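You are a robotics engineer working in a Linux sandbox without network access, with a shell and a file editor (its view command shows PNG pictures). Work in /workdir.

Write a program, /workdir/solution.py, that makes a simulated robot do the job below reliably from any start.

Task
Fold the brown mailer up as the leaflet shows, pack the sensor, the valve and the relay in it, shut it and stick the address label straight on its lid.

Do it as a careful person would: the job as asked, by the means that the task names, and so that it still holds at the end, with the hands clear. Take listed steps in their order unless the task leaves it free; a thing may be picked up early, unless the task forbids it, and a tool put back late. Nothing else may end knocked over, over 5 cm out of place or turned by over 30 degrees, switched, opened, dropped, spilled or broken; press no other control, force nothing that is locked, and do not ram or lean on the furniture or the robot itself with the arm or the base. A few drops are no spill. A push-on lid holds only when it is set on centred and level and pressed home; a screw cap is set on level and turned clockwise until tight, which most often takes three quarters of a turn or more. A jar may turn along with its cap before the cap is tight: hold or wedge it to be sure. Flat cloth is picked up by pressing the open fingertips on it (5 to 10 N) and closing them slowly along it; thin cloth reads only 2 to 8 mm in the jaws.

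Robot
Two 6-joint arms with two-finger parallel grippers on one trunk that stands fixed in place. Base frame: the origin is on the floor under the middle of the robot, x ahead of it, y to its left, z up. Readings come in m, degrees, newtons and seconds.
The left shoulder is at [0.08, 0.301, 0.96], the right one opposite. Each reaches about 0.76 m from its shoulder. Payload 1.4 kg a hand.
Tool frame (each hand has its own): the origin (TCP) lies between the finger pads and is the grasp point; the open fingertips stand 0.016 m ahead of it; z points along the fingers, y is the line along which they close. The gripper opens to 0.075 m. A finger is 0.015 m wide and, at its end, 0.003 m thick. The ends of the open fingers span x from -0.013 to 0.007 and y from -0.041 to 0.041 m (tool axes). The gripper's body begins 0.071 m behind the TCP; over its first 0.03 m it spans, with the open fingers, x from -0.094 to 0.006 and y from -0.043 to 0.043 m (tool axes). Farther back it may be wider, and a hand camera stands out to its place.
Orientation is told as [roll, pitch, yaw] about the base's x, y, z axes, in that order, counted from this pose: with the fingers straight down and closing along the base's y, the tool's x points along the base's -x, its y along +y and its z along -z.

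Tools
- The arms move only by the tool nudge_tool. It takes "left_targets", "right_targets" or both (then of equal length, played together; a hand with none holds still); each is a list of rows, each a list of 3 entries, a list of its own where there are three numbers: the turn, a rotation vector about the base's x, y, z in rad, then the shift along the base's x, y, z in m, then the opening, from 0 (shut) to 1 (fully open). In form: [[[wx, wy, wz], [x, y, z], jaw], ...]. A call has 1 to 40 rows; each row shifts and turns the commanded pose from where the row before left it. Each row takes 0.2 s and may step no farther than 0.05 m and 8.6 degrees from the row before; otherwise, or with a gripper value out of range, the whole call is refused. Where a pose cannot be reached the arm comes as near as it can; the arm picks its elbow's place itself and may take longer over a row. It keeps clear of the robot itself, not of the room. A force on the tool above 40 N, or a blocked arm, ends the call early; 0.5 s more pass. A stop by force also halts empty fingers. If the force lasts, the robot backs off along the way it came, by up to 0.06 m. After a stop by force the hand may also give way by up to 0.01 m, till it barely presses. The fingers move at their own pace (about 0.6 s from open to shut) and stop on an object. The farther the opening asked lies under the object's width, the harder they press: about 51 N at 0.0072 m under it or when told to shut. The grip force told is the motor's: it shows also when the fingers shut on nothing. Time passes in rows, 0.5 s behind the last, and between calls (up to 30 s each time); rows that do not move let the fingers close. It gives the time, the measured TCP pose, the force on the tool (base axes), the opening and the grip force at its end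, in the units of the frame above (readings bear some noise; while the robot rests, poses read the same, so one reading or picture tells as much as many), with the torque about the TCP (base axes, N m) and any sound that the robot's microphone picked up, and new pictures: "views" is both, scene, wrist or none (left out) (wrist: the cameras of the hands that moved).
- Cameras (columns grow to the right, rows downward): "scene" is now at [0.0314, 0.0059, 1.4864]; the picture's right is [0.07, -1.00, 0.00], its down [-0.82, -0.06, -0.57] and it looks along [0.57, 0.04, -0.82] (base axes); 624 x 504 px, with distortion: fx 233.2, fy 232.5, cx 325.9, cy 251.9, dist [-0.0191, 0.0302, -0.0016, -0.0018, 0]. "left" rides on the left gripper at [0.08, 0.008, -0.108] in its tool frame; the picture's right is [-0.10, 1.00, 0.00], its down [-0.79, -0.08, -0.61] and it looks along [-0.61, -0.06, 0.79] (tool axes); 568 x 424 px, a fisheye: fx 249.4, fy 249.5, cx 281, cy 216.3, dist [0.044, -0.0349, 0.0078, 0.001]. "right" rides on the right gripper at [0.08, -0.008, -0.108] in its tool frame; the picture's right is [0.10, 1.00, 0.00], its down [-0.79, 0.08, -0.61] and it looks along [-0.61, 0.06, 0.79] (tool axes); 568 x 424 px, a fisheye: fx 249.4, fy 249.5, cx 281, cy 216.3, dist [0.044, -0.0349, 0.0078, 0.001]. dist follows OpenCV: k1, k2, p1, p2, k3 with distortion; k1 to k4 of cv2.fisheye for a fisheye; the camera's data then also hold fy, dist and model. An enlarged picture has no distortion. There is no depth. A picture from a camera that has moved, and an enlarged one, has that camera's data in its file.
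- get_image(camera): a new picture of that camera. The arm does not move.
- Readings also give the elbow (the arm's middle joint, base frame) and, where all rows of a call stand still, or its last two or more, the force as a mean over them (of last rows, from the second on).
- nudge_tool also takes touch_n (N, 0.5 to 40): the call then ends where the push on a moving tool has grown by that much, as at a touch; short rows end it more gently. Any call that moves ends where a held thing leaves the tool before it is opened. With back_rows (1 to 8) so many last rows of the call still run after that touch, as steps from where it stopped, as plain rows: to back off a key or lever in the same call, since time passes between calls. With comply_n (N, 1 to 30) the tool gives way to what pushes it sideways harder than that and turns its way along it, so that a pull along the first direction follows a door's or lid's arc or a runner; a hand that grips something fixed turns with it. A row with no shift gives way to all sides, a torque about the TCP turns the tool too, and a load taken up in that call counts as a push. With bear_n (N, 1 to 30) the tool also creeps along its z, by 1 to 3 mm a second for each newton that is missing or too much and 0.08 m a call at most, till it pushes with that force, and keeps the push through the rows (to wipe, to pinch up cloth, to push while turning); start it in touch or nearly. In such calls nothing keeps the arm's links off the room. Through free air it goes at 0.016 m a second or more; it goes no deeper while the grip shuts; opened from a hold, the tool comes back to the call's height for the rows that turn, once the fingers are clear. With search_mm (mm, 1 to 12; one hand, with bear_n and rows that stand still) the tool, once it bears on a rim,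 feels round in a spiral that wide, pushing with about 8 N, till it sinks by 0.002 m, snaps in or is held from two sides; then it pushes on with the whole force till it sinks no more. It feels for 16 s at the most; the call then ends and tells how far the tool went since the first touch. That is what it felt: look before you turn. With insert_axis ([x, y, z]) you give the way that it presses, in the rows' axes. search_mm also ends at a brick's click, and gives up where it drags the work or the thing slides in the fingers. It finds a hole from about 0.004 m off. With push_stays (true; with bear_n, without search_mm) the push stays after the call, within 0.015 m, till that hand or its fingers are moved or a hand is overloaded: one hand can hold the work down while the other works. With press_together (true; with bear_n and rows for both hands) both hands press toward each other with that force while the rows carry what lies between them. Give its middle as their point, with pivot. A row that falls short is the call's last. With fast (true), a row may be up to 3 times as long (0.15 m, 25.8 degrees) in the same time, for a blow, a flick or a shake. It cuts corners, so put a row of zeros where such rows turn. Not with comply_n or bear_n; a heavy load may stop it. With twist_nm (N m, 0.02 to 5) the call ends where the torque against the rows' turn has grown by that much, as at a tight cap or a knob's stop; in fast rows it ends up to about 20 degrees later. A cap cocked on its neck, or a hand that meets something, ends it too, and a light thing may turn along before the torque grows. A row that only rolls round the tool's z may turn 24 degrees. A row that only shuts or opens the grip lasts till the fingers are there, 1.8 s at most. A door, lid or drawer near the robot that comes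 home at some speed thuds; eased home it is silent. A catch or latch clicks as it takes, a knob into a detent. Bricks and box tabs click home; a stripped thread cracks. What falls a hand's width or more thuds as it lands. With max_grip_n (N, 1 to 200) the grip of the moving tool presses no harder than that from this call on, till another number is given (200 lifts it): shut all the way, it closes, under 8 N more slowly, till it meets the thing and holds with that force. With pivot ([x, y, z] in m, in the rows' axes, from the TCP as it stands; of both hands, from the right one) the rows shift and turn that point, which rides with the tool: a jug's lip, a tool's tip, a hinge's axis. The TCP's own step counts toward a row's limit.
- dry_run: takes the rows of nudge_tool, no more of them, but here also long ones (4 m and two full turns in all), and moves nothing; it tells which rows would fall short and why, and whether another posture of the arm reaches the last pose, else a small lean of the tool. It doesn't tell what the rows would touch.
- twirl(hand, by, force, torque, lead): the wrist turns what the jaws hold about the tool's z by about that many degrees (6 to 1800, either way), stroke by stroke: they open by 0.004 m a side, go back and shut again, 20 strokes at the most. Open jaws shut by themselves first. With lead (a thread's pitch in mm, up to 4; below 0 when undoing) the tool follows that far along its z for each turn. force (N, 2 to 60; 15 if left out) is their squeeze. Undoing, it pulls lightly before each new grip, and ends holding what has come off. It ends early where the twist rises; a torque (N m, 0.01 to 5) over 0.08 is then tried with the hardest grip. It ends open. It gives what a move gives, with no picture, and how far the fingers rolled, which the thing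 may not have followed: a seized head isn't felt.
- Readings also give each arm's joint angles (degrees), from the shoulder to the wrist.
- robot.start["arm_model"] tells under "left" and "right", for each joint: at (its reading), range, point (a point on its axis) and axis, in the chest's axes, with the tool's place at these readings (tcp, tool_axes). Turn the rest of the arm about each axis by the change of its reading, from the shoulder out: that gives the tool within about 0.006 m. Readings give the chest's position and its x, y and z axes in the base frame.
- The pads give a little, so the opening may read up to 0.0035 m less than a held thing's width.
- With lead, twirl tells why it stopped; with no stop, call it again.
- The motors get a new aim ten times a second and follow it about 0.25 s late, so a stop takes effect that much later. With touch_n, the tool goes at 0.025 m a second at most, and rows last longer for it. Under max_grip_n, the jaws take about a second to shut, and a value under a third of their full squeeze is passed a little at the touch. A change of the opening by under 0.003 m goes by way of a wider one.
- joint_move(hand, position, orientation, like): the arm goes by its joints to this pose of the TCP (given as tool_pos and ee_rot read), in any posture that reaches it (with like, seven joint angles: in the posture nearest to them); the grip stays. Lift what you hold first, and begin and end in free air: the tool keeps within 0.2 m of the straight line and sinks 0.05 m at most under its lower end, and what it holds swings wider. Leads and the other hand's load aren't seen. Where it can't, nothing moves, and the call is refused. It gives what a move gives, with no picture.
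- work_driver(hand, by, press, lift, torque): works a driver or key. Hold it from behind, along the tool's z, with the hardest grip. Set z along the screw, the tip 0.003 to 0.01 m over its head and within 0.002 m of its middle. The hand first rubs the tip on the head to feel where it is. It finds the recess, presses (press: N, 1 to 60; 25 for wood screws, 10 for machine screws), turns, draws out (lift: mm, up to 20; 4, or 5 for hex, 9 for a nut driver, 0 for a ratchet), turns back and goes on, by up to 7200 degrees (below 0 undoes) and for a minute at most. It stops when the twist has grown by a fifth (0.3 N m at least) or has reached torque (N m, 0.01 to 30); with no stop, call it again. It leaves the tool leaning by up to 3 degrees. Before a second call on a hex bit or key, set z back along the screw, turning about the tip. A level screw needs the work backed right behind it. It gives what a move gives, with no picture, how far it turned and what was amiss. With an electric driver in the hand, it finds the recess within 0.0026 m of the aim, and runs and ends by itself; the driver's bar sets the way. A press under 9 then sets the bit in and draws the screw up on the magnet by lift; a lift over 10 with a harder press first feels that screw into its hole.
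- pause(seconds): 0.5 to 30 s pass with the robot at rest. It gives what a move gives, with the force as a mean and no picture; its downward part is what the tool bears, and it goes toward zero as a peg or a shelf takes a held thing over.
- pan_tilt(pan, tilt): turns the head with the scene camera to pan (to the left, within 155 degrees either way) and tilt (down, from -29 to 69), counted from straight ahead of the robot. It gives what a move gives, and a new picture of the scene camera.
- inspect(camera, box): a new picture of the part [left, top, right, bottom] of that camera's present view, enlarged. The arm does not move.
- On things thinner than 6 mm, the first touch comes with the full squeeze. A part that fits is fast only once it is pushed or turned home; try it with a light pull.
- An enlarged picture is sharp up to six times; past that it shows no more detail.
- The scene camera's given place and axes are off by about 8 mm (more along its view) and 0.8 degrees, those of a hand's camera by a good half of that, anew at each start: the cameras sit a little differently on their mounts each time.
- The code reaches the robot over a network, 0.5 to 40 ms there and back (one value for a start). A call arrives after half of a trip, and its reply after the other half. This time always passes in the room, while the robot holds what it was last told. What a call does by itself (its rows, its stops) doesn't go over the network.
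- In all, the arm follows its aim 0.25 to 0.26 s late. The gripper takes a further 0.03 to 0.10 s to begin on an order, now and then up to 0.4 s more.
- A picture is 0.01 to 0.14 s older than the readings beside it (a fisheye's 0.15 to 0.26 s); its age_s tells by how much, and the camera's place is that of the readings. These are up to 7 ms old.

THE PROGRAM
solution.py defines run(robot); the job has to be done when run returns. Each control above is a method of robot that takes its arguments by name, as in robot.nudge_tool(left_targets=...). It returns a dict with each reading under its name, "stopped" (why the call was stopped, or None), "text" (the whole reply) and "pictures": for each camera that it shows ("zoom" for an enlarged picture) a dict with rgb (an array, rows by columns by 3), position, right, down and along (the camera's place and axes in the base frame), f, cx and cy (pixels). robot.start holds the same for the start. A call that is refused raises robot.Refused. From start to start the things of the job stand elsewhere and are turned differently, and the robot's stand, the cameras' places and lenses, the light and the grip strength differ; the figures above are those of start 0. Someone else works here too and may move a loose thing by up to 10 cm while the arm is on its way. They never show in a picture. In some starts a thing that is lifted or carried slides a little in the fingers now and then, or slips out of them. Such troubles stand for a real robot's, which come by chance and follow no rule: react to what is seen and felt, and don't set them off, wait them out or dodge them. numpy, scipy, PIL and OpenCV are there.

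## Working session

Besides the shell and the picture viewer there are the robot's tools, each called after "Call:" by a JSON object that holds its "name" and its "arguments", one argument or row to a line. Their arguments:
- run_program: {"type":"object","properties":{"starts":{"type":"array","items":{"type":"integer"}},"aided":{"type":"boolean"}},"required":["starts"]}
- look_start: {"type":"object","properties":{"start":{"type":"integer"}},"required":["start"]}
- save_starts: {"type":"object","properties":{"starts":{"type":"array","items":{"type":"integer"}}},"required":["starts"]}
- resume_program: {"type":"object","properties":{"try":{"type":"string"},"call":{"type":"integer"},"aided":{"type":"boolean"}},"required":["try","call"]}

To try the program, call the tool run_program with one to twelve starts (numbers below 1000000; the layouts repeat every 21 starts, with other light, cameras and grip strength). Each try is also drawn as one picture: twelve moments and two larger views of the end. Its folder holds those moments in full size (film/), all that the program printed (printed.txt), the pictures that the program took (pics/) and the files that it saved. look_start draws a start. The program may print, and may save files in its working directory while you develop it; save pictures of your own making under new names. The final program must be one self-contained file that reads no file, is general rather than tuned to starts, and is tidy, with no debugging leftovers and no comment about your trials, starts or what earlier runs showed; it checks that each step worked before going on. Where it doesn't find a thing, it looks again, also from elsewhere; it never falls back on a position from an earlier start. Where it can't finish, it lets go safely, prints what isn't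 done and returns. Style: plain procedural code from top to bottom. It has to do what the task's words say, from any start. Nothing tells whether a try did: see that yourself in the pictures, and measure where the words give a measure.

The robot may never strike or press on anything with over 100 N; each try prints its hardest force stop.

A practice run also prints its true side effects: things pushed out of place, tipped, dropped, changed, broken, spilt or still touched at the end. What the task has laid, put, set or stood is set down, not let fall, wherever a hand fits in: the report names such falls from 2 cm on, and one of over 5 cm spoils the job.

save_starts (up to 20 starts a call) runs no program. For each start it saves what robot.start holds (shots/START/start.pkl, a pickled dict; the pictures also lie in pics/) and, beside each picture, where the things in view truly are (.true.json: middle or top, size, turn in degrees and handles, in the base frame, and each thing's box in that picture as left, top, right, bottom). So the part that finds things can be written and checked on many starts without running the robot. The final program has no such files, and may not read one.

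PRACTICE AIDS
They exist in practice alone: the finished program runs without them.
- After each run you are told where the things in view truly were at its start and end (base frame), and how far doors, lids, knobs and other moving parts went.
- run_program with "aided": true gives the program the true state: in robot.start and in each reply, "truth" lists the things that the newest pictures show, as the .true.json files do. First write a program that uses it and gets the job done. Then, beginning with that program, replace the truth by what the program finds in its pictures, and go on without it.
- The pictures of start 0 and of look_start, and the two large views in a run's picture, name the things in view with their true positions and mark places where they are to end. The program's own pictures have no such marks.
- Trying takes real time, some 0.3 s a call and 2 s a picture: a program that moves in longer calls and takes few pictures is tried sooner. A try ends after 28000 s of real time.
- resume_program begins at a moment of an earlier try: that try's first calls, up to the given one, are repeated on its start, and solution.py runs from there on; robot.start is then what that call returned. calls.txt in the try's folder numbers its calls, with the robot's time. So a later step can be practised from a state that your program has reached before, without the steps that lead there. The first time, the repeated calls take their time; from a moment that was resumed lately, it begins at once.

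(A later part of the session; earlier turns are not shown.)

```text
truly, at the start (base frame, m): brown mailer middle [0.434, -0.038, 0.741], turned -122.0 degrees; sensor middle [0.343, 0.166, 0.748], turned 138.0 degrees; brown mailer inside top [0.438, -0.04, 0.743], turned -122.0 degrees; valve middle [0.352, 0.286, 0.749], turned 103.0 degrees; relay middle [0.612, 0.298, 0.75], turned 16.0 degrees; address label middle [0.389, -0.476, 0.815], turned -60.0 degrees; brown mailer left front ear middle [0.419, 0.108, 0.741], turned to -0.0 degrees (shut 90.0, open 0.0); brown mailer right front ear middle [0.296, -0.089, 0.741], turned to -0.0 degrees (shut 90.0, open 0.0); brown mailer front wall middle [0.357, 0.01, 0.741], turned to 0.0 degrees (shut 90.0, open 0.0); brown mailer right outer wall middle [0.368, -0.145, 0.741], turned to -0.0 degrees (shut 90.0, open 0.0); brown mailer right wall top middle [0.349, -0.175, 0.741], turned to 0.0 degrees (shut 90.0, open 0.0); brown mailer right inner wall middle [0.33, -0.205, 0.741], turned to 0.0 degrees (shut 90.0, open 0.0); brown mailer left wall top middle [0.52, 0.099, 0.741], turned to 0.0 degrees (shut 90.0, open 0.0); brown mailer left outer wall middle [0.501, 0.069, 0.741], turned to -0.0 degrees (shut 90.0, open 0.0); brown mailer left inner wall middle [0.539, 0.129, 0.741], turned to 0.0 degrees (shut 90.0, open 0.0); brown mailer right back ear middle [0.449, -0.184, 0.741], turned to 0.0 degrees (shut 90.0, open 0.0)
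truly, at the end (base frame, m): brown mailer middle [0.393, -0.027, 0.741], turned -89.0 degrees; address label middle [0.395, -0.049, 0.805], turned -89.0 degrees; label feeder middle [0.422, -0.458, 0.777], turned -60.0 degrees; brown mailer right wall top middle [0.394, -0.117, 0.807], turned to 87.6 degrees (shut 90.0, open 0.0); brown mailer right front ear middle [0.358, -0.118, 0.775], turned to 89.5 degrees (shut 90.0, open 0.0); brown mailer right outer wall middle [0.394, -0.12, 0.774], turned to 89.5 degrees (shut 90.0, open 0.0); brown mailer right inner wall middle [0.394, -0.113, 0.775], turned to 91.8 degrees (shut 90.0, open 0.0); brown mailer right lid wing middle [0.403, -0.108, 0.78], turned to 91.6 degrees (shut 90.0, open 0.0); brown mailer right back ear middle [0.43, -0.116, 0.775], turned to 89.5 degrees (shut 90.0, open 0.0); brown mailer left wall top middle [0.391, 0.063, 0.807], turned to 89.0 degrees (shut 90.0, open 0.0); brown mailer left front ear middle [0.355, 0.063, 0.775], turned to 89.5 degrees (shut 90.0, open 0.0); brown mailer left outer wall middle [0.391, 0.067, 0.774], turned to 89.5 degrees (shut 90.0, open 0.0); brown mailer left inner wall middle [0.391, 0.06, 0.775], turned to 90.3 degrees (shut 90.0, open 0.0); brown mailer left lid wing middle [0.399, 0.056, 0.78], turned to 89.1 degrees (shut 90.0, open 0.0); brown mailer left back ear middle [0.427, 0.064, 0.775], turned to 89.5 degrees (shut 90.0, open 0.0); brown mailer front wall middle [0.33, -0.028, 0.774], turned to 84.3 degrees (shut 90.0, open 0.0)
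truly, parts that move: brown mailer left front ear turns from 90 (shut) to 0 (open) degrees: -0 at the start, -52.5 to 172 on the way, 89.5 at the end; brown mailer right front ear turns from 90 (shut) to 0 (open) degrees: -0 at the start, -52.5 to 172 on the way, 89.5 at the end; brown mailer front wall turns from 90 (shut) to 0 (open) degrees: 0 at the start, 0 to 154.7 on the way, 84.3 at the end; brown mailer right outer wall turns from 90 (shut) to 0 (open) degrees: -0 at the start, -0 to 90.4 on the way, 89.5 at the end; brown mailer right wall top turns from 90 (shut) to 0 (open) degrees: 0 at the start, 0 to 91.3 on the way, 87.6 at the end; brown mailer right inner wall turns from 90 (shut) to 0 (open) degrees: 0 at the start, 0 to 113.4 on the way, 91.8 at the end; brown mailer left wall top turns from 90 (shut) to 0 (open) degrees: 0 at the start, 0 to 98.2 on the way, 89 at the end; brown mailer left outer wall turns from 90 (shut) to 0 (open) degrees: -0 at the start, -0 to 90.4 on the way, 89.5 at the end
450 The label lies 6 mm and 0.2 degrees off its place.

start 13: the program ran to its end; ended at 862 s after 469 calls; force stops 1, the hardest at 40 N; side effects: none; picture: runs/064_start13/film.png
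truly, at the start (base frame, m): brown mailer middle [0.437, -0.119, 0.741], turned -72.0 degrees; sensor middle [0.412, 0.259, 0.748], turned -90.0 degrees; brown mailer inside top [0.441, -0.118, 0.743], turned -72.0 degrees; valve middle [0.555, 0.149, 0.749], turned 92.0 degrees; relay middle [0.506, 0.235, 0.75], turned -4.0 degrees; address label middle [0.588, -0.373, 0.815], turned -112.0 degrees; brown mailer left front ear middle [0.316, -0.035, 0.741], turned to -0.0 degrees (shut 90.0, open 0.0); brown mailer front wall middle [0.351, -0.146, 0.741], turned to 0.0 degrees (shut 90.0, open 0.0); brown mailer left outer wall middle [0.399, 0.001, 0.741], turned to -0.0 degrees (shut 90.0, open 0.0); brown mailer left wall top middle [0.388, 0.035, 0.741], turned to 0.0 degrees (shut 90.0, open 0.0); brown mailer right front ear middle [0.387, -0.257, 0.741], turned to -0.0 degrees (shut 90.0, open 0.0); brown mailer left inner wall middle [0.378, 0.069, 0.741], turned to 0.0 degrees (shut 90.0, open 0.0); brown mailer right outer wall middle [0.476, -0.239, 0.741], turned to -0.0 degrees (shut 90.0, open 0.0); brown mailer left back ear middle [0.488, 0.019, 0.741], turned to 0.0 degrees (shut 90.0, open 0.0); brown mailer back wall middle [0.525, -0.091, 0.741], turned to -0.0 degrees (shut 90.0, open 0.0); brown mailer right wall top middle [0.487, -0.273, 0.741], turned to 0.0 degrees (shut 90.0, open 0.0)
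truly, at the end (base frame, m): brown mailer middle [0.407, -0.029, 0.741], turned -94.0 degrees; sensor middle [0.416, -0.029, 0.751], turned -6.0 degrees; valve middle [0.413, 0.024, 0.752], turned 175.0 degrees; address label middle [0.588, -0.373, 0.815], turned -112.0 degrees; brown mailer right wall top middle [0.4, -0.119, 0.807], turned to 88.7 degrees (shut 90.0, open 0.0); brown mailer right front ear middle [0.366, -0.117, 0.774], turned to 89.5 degrees (shut 90.0, open 0.0); brown mailer right lid wing middle [0.404, -0.11, 0.807], turned to 93.2 degrees (shut 90.0, open 0.0); brown mailer right outer wall middle [0.4, -0.123, 0.774], turned to 89.5 degrees (shut 90.0, open 0.0); brown mailer right inner wall middle [0.4, -0.116, 0.775], turned to 90.7 degrees (shut 90.0, open 0.0); brown mailer left wall top middle [0.414, 0.061, 0.807], turned to 87.8 degrees (shut 90.0, open 0.0); brown mailer left lid wing middle [0.416, 0.053, 0.807], turned to 89.1 degrees (shut 90.0, open 0.0); label feeder middle [0.623, -0.387, 0.777], turned -112.0 degrees; brown mailer left outer wall middle [0.415, 0.064, 0.774], turned to 89.5 degrees (shut 90.0, open 0.0); brown mailer tuck flap middle [0.358, -0.026, 0.824], turned to 94.6 degrees (shut 90.0, open 0.0); brown mailer left inner wall middle [0.414, 0.057, 0.775], turned to 91.5 degrees (shut 90.0, open 0.0); brown mailer lid middle [0.42, -0.03, 0.829], turned to 72.3 degrees (shut 90.0, open 0.0)
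truly, parts that move: brown mailer left front ear turns from 90 (shut) to 0 (open) degrees: -0 at the start, -78.9 to 172 on the way, 89.5 at the end; brown mailer front wall turns from 90 (shut) to 0 (open) degrees: 0 at the start, 0 to 161.9 on the way, 87.3 at the end; brown mailer left outer wall turns from 90 (shut) to 0 (open) degrees: -0 at the start, -0 to 90.4 on the way, 89.5 at the end; brown mailer left wall top turns from 90 (shut) to 0 (open) degrees: 0 at the start, 0 to 98.3 on the way, 87.8 at the end; brown mailer right front ear turns from 90 (shut) to 0 (open) degrees: -0 at the start, -78.9 to 172 on the way, 89.5 at the end; brown mailer left inner wall turns from 90 (shut) to 0 (open) degrees: 0 at the start, 0 to 109.6 on the way, 91.5 at the end; brown mailer right outer wall turns from 90 (shut) to 0 (open) degrees: -0 at the start, -0 to 90.4 on the way, 89.5 at the end; brown mailer left back ear turns from 90 (shut) to 0 (open) degrees: 0 at the start, 0 to 172 on the way, 89.5 at the end
391 Trouble: the lid does not stay shut
429 Trouble: the lid does not stay shut
467 Trouble: the lid does not stay shut
FAILED in shutting the lid call 467

start 14: the program ran to its end; ended at 938 s after 475 calls; force stops 0; side effects: none; picture: runs/064_start14/film.png
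truly, at the start (base frame, m): brown mailer middle [0.447, -0.108, 0.741], turned 44.0 degrees; sensor middle [0.609, 0.274, 0.748], turned 51.0 degrees; brown mailer inside top [0.444, -0.105, 0.743], turned 44.0 degrees; valve middle [0.401, 0.317, 0.749], turned -56.0 degrees; relay middle [0.31, 0.216, 0.75], turned 101.0 degrees; address label middle [0.462, -0.415, 0.815], turned -70.0 degrees; brown mailer left back ear middle [0.3, -0.123, 0.741], turned to 0.0 degrees (shut 90.0, open 0.0); brown mailer left outer wall middle [0.356, -0.195, 0.741], turned to -0.0 degrees (shut 90.0, open 0.0); brown mailer left wall top middle [0.33, -0.22, 0.741], turned to 0.0 degrees (shut 90.0, open 0.0); brown mailer left inner wall middle [0.304, -0.244, 0.741], turned to 0.0 degrees (shut 90.0, open 0.0); brown mailer left lid wing middle [0.244, -0.05, 0.741], turned to 0.0 degrees (shut 90.0, open 0.0); brown mailer back wall middle [0.383, -0.042, 0.741], turned to -0.0 degrees (shut 90.0, open 0.0); brown mailer left front ear middle [0.425, -0.253, 0.741], turned to -0.0 degrees (shut 90.0, open 0.0); brown mailer lid middle [0.321, 0.023, 0.741], turned to -0.0 degrees (shut 90.0, open 0.0); brown mailer front wall middle [0.51, -0.174, 0.741], turned to 0.0 degrees (shut 90.0, open 0.0); brown mailer tuck flap middle [0.261, 0.085, 0.741], turned to -0.0 degrees (shut 90.0, open 0.0)
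truly, at the end (base frame, m): brown mailer middle [0.399, -0.023, 0.741], turned -91.0 degrees; address label middle [0.404, -0.04, 0.807], turned -91.0 degrees; label feeder middle [0.498, -0.402, 0.777], turned -70.0 degrees; brown mailer right wall top middle [0.397, -0.113, 0.807], turned to 87.2 degrees (shut 90.0, open 0.0); brown mailer right front ear middle [0.364, -0.113, 0.773], turned to 89.5 degrees (shut 90.0, open 0.0); brown mailer right outer wall middle [0.397, -0.117, 0.774], turned to 89.6 degrees (shut 90.0, open 0.0); brown mailer right inner wall middle [0.397, -0.11, 0.775], turned to 92.1 degrees (shut 90.0, open 0.0); brown mailer right lid wing middle [0.403, -0.105, 0.781], turned to 91.4 degrees (shut 90.0, open 0.0); brown mailer right back ear middle [0.432, -0.114, 0.774], turned to 89.5 degrees (shut 90.0, open 0.0); brown mailer left wall top middle [0.4, 0.067, 0.807], turned to 88.4 degrees (shut 90.0, open 0.0); brown mailer left front ear middle [0.367, 0.067, 0.773], turned to 89.5 degrees (shut 90.0, open 0.0); brown mailer left outer wall middle [0.4, 0.07, 0.774], turned to 89.6 degrees (shut 90.0, open 0.0); brown mailer left inner wall middle [0.4, 0.063, 0.775], turned to 91.0 degrees (shut 90.0, open 0.0); brown mailer left lid wing middle [0.405, 0.059, 0.781], turned to 89.1 degrees (shut 90.0, open 0.0); brown mailer left back ear middle [0.434, 0.066, 0.774], turned to 89.6 degrees (shut 90.0, open 0.0); brown mailer tuck flap middle [0.345, -0.023, 0.776], turned to 84.8 degrees (shut 90.0, open 0.0)
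truly, parts that move: brown mailer left back ear turns from 90 (shut) to 0 (open) degrees: 0 at the start, 0 to 172 on the way, 89.6 at the end; brown mailer left outer wall turns from 90 (shut) to 0 (open) degrees: -0 at the start, -0 to 90.4 on the way, 89.6 at the end; brown mailer left wall top turns from 90 (shut) to 0 (open) degrees: 0 at the start, -0.1 to 99.3 on the way, 88.4 at the end; brown mailer left inner wall turns from 90 (shut) to 0 (open) degrees: 0 at the start, 0 to 109 on the way, 91 at the end; brown mailer left lid wing turns from 90 (shut) to 0 (open) degrees: 0 at the start, 0 to 172 on the way, 89.1 at the end; brown mailer back wall turns from 90 (shut) to 0 (open) degrees: -0 at the start, -0.2 to 91.2 on the way, 86.4 at the end; brown mailer left front ear turns from 90 (shut) to 0 (open) degrees: -0 at the start, -78.2 to 172 on the way, 89.5 at the end; brown mailer lid turns from 90 (shut) to 0 (open) degrees: -0 at the start, -22.8 to 96.3 on the way, 94.3 at the end
405 Trouble: the lid does not stay shut
475 The label lies 3 mm and 0.1 degrees off its place.

start 15: the program ran to its end; ended at 517 s after 262 calls; force stops 0; side effects: none; picture: runs/064_start15/film.png
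truly, at the start (base frame, m): brown mailer middle [0.411, -0.156, 0.741], turned -68.0 degrees; sensor middle [0.393, 0.136, 0.748], turned 171.0 degrees; brown mailer inside top [0.414, -0.154, 0.743], turned -68.0 degrees; valve middle [0.575, 0.208, 0.749], turned 137.0 degrees; relay middle [0.764, 0.19, 0.75], turned 121.0 degrees; address label middle [0.589, -0.462, 0.815], turned -63.0 degrees; brown mailer right front ear middle [0.369, -0.297, 0.741], turned to -0.0 degrees (shut 90.0, open 0.0); brown mailer front wall middle [0.326, -0.189, 0.741], turned to 0.0 degrees (shut 90.0, open 0.0); brown mailer right outer wall middle [0.457, -0.273, 0.741], turned to -0.0 degrees (shut 90.0, open 0.0); brown mailer right wall top middle [0.47, -0.306, 0.741], turned to 0.0 degrees (shut 90.0, open 0.0); brown mailer right inner wall middle [0.483, -0.339, 0.741], turned to 0.0 degrees (shut 90.0, open 0.0); brown mailer left front ear middle [0.284, -0.081, 0.741], turned to -0.0 degrees (shut 90.0, open 0.0); brown mailer right back ear middle [0.537, -0.231, 0.741], turned to 0.0 degrees (shut 90.0, open 0.0); brown mailer back wall middle [0.496, -0.122, 0.741], turned to -0.0 degrees (shut 90.0, open 0.0); brown mailer left outer wall middle [0.364, -0.038, 0.741], turned to -0.0 degrees (shut 90.0, open 0.0); brown mailer left wall top middle [0.351, -0.005, 0.741], turned to 0.0 degrees (shut 90.0, open 0.0)
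truly, at the end (base frame, m): brown mailer middle [0.419, -0.027, 0.741], turned -90.0 degrees; sensor middle [0.522, 0.317, 0.748], turned 179.0 degrees; brown mailer inside top [0.423, -0.027, 0.743], turned -90.0 degrees; valve middle [0.421, 0.027, 0.752], turned 179.0 degrees; relay middle [0.764, 0.19, 0.75], turned 121.0 degrees; address label middle [0.589, -0.462, 0.815], turned -63.0 degrees; brown mailer right wall top middle [0.419, -0.117, 0.807], turned to 88.5 degrees (shut 90.0, open 0.0); brown mailer right lid wing middle [0.491, -0.133, 0.864], turned to 0.3 degrees (shut 90.0, open 0.0); brown mailer right front ear middle [0.387, -0.117, 0.772], turned to 89.5 degrees (shut 90.0, open 0.0); brown mailer right outer wall middle [0.419, -0.121, 0.774], turned to 89.6 degrees (shut 90.0, open 0.0); brown mailer right inner wall middle [0.419, -0.113, 0.775], turned to 90.8 degrees (shut 90.0, open 0.0); brown mailer right back ear middle [0.455, -0.117, 0.775], turned to 89.5 degrees (shut 90.0, open 0.0); brown mailer left wall top middle [0.419, 0.063, 0.807], turned to 87.8 degrees (shut 90.0, open 0.0); brown mailer left lid wing middle [0.49, 0.079, 0.864], turned to 0.1 degrees (shut 90.0, open 0.0); label feeder middle [0.623, -0.444, 0.777], turned -63.0 degrees; brown mailer left outer wall middle [0.419, 0.067, 0.774], turned to 89.6 degrees (shut 90.0, open 0.0)
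truly, parts that move: brown mailer right front ear turns from 90 (shut) to 0 (open) degrees: -0 at the start, -78.3 to 172 on the way, 89.5 at the end; brown mailer front wall turns from 90 (shut) to 0 (open) degrees: 0 at the start, 0 to 161.6 on the way, 90.7 at the end; brown mailer right outer wall turns from 90 (shut) to 0 (open) degrees: -0 at the start, -0 to 90.4 on the way, 89.6 at the end; brown mailer right wall top turns from 90 (shut) to 0 (open) degrees: 0 at the start, 0 to 90.6 on the way, 88.5 at the end; brown mailer right inner wall turns from 90 (shut) to 0 (open) degrees: 0 at the start, 0 to 109.6 on the way, 90.8 at the end; brown mailer left front ear turns from 90 (shut) to 0 (open) degrees: -0 at the start, -78.3 to 172 on the way, 89.5 at the end; brown mailer right back ear turns from 90 (shut) to 0 (open) degrees: 0 at the start, 0 to 172 on the way, 89.5 at the end; brown mailer back wall turns from 90 (shut) to 0 (open) degrees: -0 at the start, -0.4 to 87 on the way, 84.1 at the end
250 Trouble: the relay is out of reach
255 Trouble: the relay is out of reach
260 Trouble: the relay is out of reach
FAILED in packing the relay call 260
```

```bash
cd /workdir; ls; wc -l src/*.py; ls runs | tail -20; cat dev/mk.sh; cat dev/e32.py
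```

```text
__pycache__
dev
pics
runs
scratch
shots
solution.py
src
start0
  114 src/a_base.py
   97 src/b_model.py
  182 src/c_see.py
  227 src/d_move.py
  187 src/e_find.py
  336 src/f_fold.py
  457 src/g_parts.py
  202 src/h_lid.py
  170 src/i_label.py
  168 src/j_job.py
 2140 total
062_start2
062_start3
062_start4
062_start5
062_start6
062_start7
062_start9
063_start1
064_start0
064_start10
064_start12
064_start13
064_start14
064_start15
064_start2
064_start3
064_start4
064_start5
064_start6
064_start7
#!/bin/bash
# mk.sh prog.py [run:checkpoint ...]
cd /workdir; cat src/[a-y]_*.py dev/dbg.py $1 > solution.py; shift
python3 - "$@" >> solution.py <<'P'
import sys,pickle,zlib,base64
out={}
for a in sys.argv[1:]:
    run,ck=a.split(':'); t=open(f'runs/{run}/ck_{ck}.txt').read(); n=int(open(f'runs/{run}/ck_{ck}.n').read())
    out[pickle.loads(zlib.decompress(base64.b64decode(t)))['reply']['time']]=(t,n); print(run,'call',n,file=sys.stderr)
print('STATE=',out or None)
P
python3 -m py_compile solution.py
def run(robot):
    D['file']=True
    if STATE: restore(robot)
    else: begin(robot); S['step']=0
    while S['step']<len(STEPS):
        what,*a=STEPS[S['step']]
        if not attempt(*a):
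            _print('FAILED in',what,'call',D['n'])
            try: withdraw()
            except Exception: print(traceback.format_exc())
            return
        S['step']+=1; checkpoint('%02d'%S['step']); print('   done:',what)
        if S['step']==globals().get('UNTIL'): break
```

```bash
cd /workdir; cat src/a_base.py src/b_model.py
```

```text
import re

import numpy as np
import cv2
from scipy.optimize import least_squares
from scipy.spatial.transform import Rotation

# Lengths are in mm, angles in degrees, forces in N. A pose is a 4 x 4 matrix.

TABLE = 740.0
SIDE = {'left': 1, 'right': -1}
S = {}


# ---------------------------------------------------------------- geometry

def sin(a):
    return np.sin(np.radians(a))


def cos(a):
    return np.cos(np.radians(a))


def unit(v):
    v = np.asarray(v, float)
    return v / (np.linalg.norm(v, axis=-1, keepdims=True) + 1e-12)


def shift(*p):
    T = np.eye(4)
    T[:3, 3] = np.ravel(p)
    return T


def turn(axis, angle, about=(0, 0, 0)):
    """The pose that turns by angle round the axis through a point."""
    T = np.eye(4)
    T[:3, :3] = cv2.Rodrigues(unit(axis) * np.radians(angle))[0]
    T[:3, 3] = about - T[:3, :3] @ about
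    return T


def twist(v):
    """The pose made of a shift v[:3] and a rotation vector v[3:]."""
    return shift(v[:3]) @ turn(v[3:], np.linalg.norm(v[3:]))


def rotvec(T):
    return np.degrees(Rotation.from_matrix(T[:3, :3]).as_rotvec())


def inv(T):
    return np.linalg.inv(T)


def at(T, p):
    return np.asarray(p, float) @ T[:3, :3].T + T[:3, 3]


def flat_pose(x, y, yaw, z=TABLE):
    return shift(x, y, z) @ turn(Z, yaw)


def heading(T):
    return np.degrees(np.arctan2(T[1, 0], T[0, 0]))


def wrap(a, period=360):
    return (a + period / 2) % period - period / 2


X, Y, Z = np.eye(3)
DOWN = np.diag([-1.0, 1, -1, 1])


# ---------------------------------------------------------------- the arms' joints

def chain(h, q):
    """A point on each joint's axis, the axes, and the tool's pose."""
    s = SIDE[h]
    base = shift(60, 300 * s, 960) @ turn(Z, -s * q[0])
    upper = base @ shift(20, 0, 0) @ turn(Y, q[1])
    fore = upper @ shift(0, 0, 264) @ turn(Y, q[2] - 90)
    wrist = fore @ shift(245, 0, 60) @ turn(Y, q[3] - 90)
    hand = wrist @ shift(0, 0, -74) @ turn(X, s * (q[4] - 90)) @ turn(Z, s * q[5]) @ DOWN
    points = np.array([T[:3, 3] for T in (base, upper, fore, wrist, hand, hand)])
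    axes = np.array([-s * Z, base[:3, 1], base[:3, 1], base[:3, 1], s * wrist[:3, 0], -s * hand[:3, 2]])
    return points, axes, hand @ shift(44, 0, 166.3)


def forward(h, q):
    return chain(h, q)[2]


def joints_for(h, T):
    s = SIDE[h]
    w = at(T, [-44, 0, -166.3]) - [60, 300 * s, 960]
    yaw = np.degrees(np.arctan2(w[1], w[0]))
    pitch, roll, spin = Rotation.from_matrix((turn(Z, -yaw) @ T @ DOWN)[:3, :3]).as_euler('YXZ', degrees=True)
    v = np.array([np.hypot(w[0], w[1]) - 20 + 74 * sin(pitch), w[2] + 74 * cos(pitch)])
    fore = np.hypot(245, 60)
    bend = np.degrees(np.arccos(np.clip((v @ v - 264 ** 2 - fore ** 2) / (2 * 264 * fore), -1, 1)))
    q2 = np.degrees(np.arctan2(v[0], v[1]) - np.arctan2(fore * sin(bend), 264 + fore * cos(bend)))
    q3 = bend + np.degrees(np.arctan2(60, 245))
    return np.array([-s * yaw, q2, q3, pitch + 180 - q2 - q3, s * roll + 90, s * spin])


def read_pose(h, reply):
    T = shift(1000 * np.array(reply[h + '_tool_pos']))
    T[:3, :3] = Rotation.from_euler('xyz', reply[h + '_ee_rot'], degrees=True).as_matrix()
    return T @ DOWN


# ---------------------------------------------------------------- the mailer
# Its own axes: the origin is under the middle of the floor, x runs along the front wall, y toward the lid.

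CARD = 3.0


def mirrored(half):
    return half + [(-x, y) for x, y in half[::-1]]


def make_panels():
    """For each panel: its parent, a point of its crease, the crease's direction, and its outline in the flat blank."""
    notch = [(11 * cos(a), -124 + 11 * sin(a)) for a in (0, 25, 50, 75)]
    ear = [(90, 62.5), (141, 62.5), (144, 66), (144, 107), (120, 120.5), (90, 120.5)]
    wing = [(82.7, 126), (95, 128), (108, 136), (123, 153), (138, 176), (138, 214.5), (82.7, 233)]
    panels = {
        'floor': (None, (0, 0), X, mirrored([(93, -59), (93, 59)])),
        'front': ('floor', (0, -59), -X, mirrored([(90, -59), (90, -124)] + notch)),
        'back': ('floor', (0, 59), X, mirrored([(90, 59), (90, 124)])),
        'lid': ('back', (0, 124), X, mirrored([(82.7, 124), (82.7, 239)])),
        'tuck': ('lid', (0, 239), X, mirrored([(77.5, 239), (77.5, 281), (72, 294), (60, 299)]))}
    for s, n in ((-1, 'L'), (1, 'R')):
        for name, parent, x, outline in (
                ('front_ear', 'front', 90, [(x, -y) for x, y in ear]),
                ('back_ear', 'back', 90, ear),
                ('wing', 'lid', 82.7, wing),
                ('outer', 'floor', 93, [(93, -59), (99, -60.5), (158.5, -60.5), (158.5, 60.5), (99, 60.5), (93, 59)]),
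                ('top', 'outer' + n, 158.5, [(158.5, -56.5), (165, -56.5), (165, 56.5), (158.5, 56.5)]),
                ('inner', 'top' + n, 165, [(165, -56.5), (227.7, -53.7), (227.7, -43), (230.5, -43), (230.5, -20),
                                          (227.7, -20), (227.7, 20), (230.5, 20), (230.5, 43), (227.7, 43),
                                          (227.7, 53.7), (165, 56.5)])):
            panels[name + n] = (parent, (s * x, 0), -s * Y, [(s * x, y) for x, y in outline])
    return panels


PANELS = make_panels()


def panel_poses(folds):
    """Where the folds take each panel of the flat blank."""
    poses = {None: np.eye(4)}
    for name, (parent, point, axis, _) in PANELS.items():
        poses[name] = poses[parent] @ turn(axis, folds.get(name, 0), np.array([*point, CARD / 2]))
    return poses


def make_rims():
    """Points along the outline of both faces of each panel, with the outline's direction."""
    rims = {}
    for name, (_, _, _, outline) in PANELS.items():
        corners = np.array(outline, float)
        points, ways = [], []
        for a, b in zip(corners, np.roll(corners, -1, 0)):
            n = int(np.linalg.norm(b - a) / 4) + 1
            points += [a + (b - a) * k / n for k in range(n)]
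            ways += [unit(b - a) * (k > 0) for k in range(n)]
        rims[name] = (np.array([[(*p, z) for p in points] for z in (0, CARD)]), np.array([(*w, 0) for w in ways]))
    return rims


def make_lines():
    """The dark lines on the inner face (creases, cuts and slots): their panel, the folds that spoil them, and points."""
    lines = [('floor', ['front'], (-85, -59), (85, -59)), ('floor', ['back'], (-85, 59), (85, 59)),
             ('back', ['lid'], (-78, 124), (78, 124)), ('lid', ['tuck'], (-73, 239), (73, 239))]
    for s, n in ((-1, 'L'), (1, 'R')):
        lines.append(('lid', ['wing' + n], (82.7 * s, 132), (82.7 * s, 228)))
        for t, wall in ((-1, 'front'), (1, 'back')):
            lines += [('floor', ['outer' + n], (86.7 * s, 22 * t), (86.7 * s, 41 * t)),
                      (wall, [wall + '_ear' + n], (90 * s, 67 * t), (90 * s, 117 * t)),
                      ('floor', [wall, wall + '_ear' + n, 'outer' + n], (100 * s, 61.5 * t), (138 * s, 61.5 * t))]
    return [(panel, spoil, np.linspace((*a, CARD), (*b, CARD), int(np.hypot(*np.subtract(a, b)) / 4)))
            for panel, spoil, a, b in lines]


def make_flat():
    """The flat blank as a picture of panel numbers, 1 mm a pixel, with its origin at (250, 150)."""
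    flat = np.zeros((470, 500), np.float32)
    for i, (_, _, _, outline) in enumerate(PANELS.values()):
        cv2.fillPoly(flat, [np.round(np.add(outline, (250, 150))).astype(np.int32)], i + 1)
    return flat


RIMS, LINES, FLAT = make_rims(), make_lines(), make_flat()


def hidden(points, eye, poses):
    """Which points a panel hides from the eye; all in the mailer's axes."""
    covered = np.zeros(len(points), bool)
    for i, name in enumerate(PANELS):
        T = shift(0, 0, -CARD / 2) @ inv(poses[name])
        p, e = at(T, points), at(T, eye)
        crossing = p + (e - p) * (p[:, 2:] / (p[:, 2:] - e[2] + 1e-9))
        u, v = np.clip(crossing[:, :2] + (250, 150), 0, (499, 469)).round().astype(int).T
        covered |= (p[:, 2] * e[2] < 0) & (abs(p[:, 2]) > 2.5) & (FLAT[v, u] == i + 1)
    return covered
```

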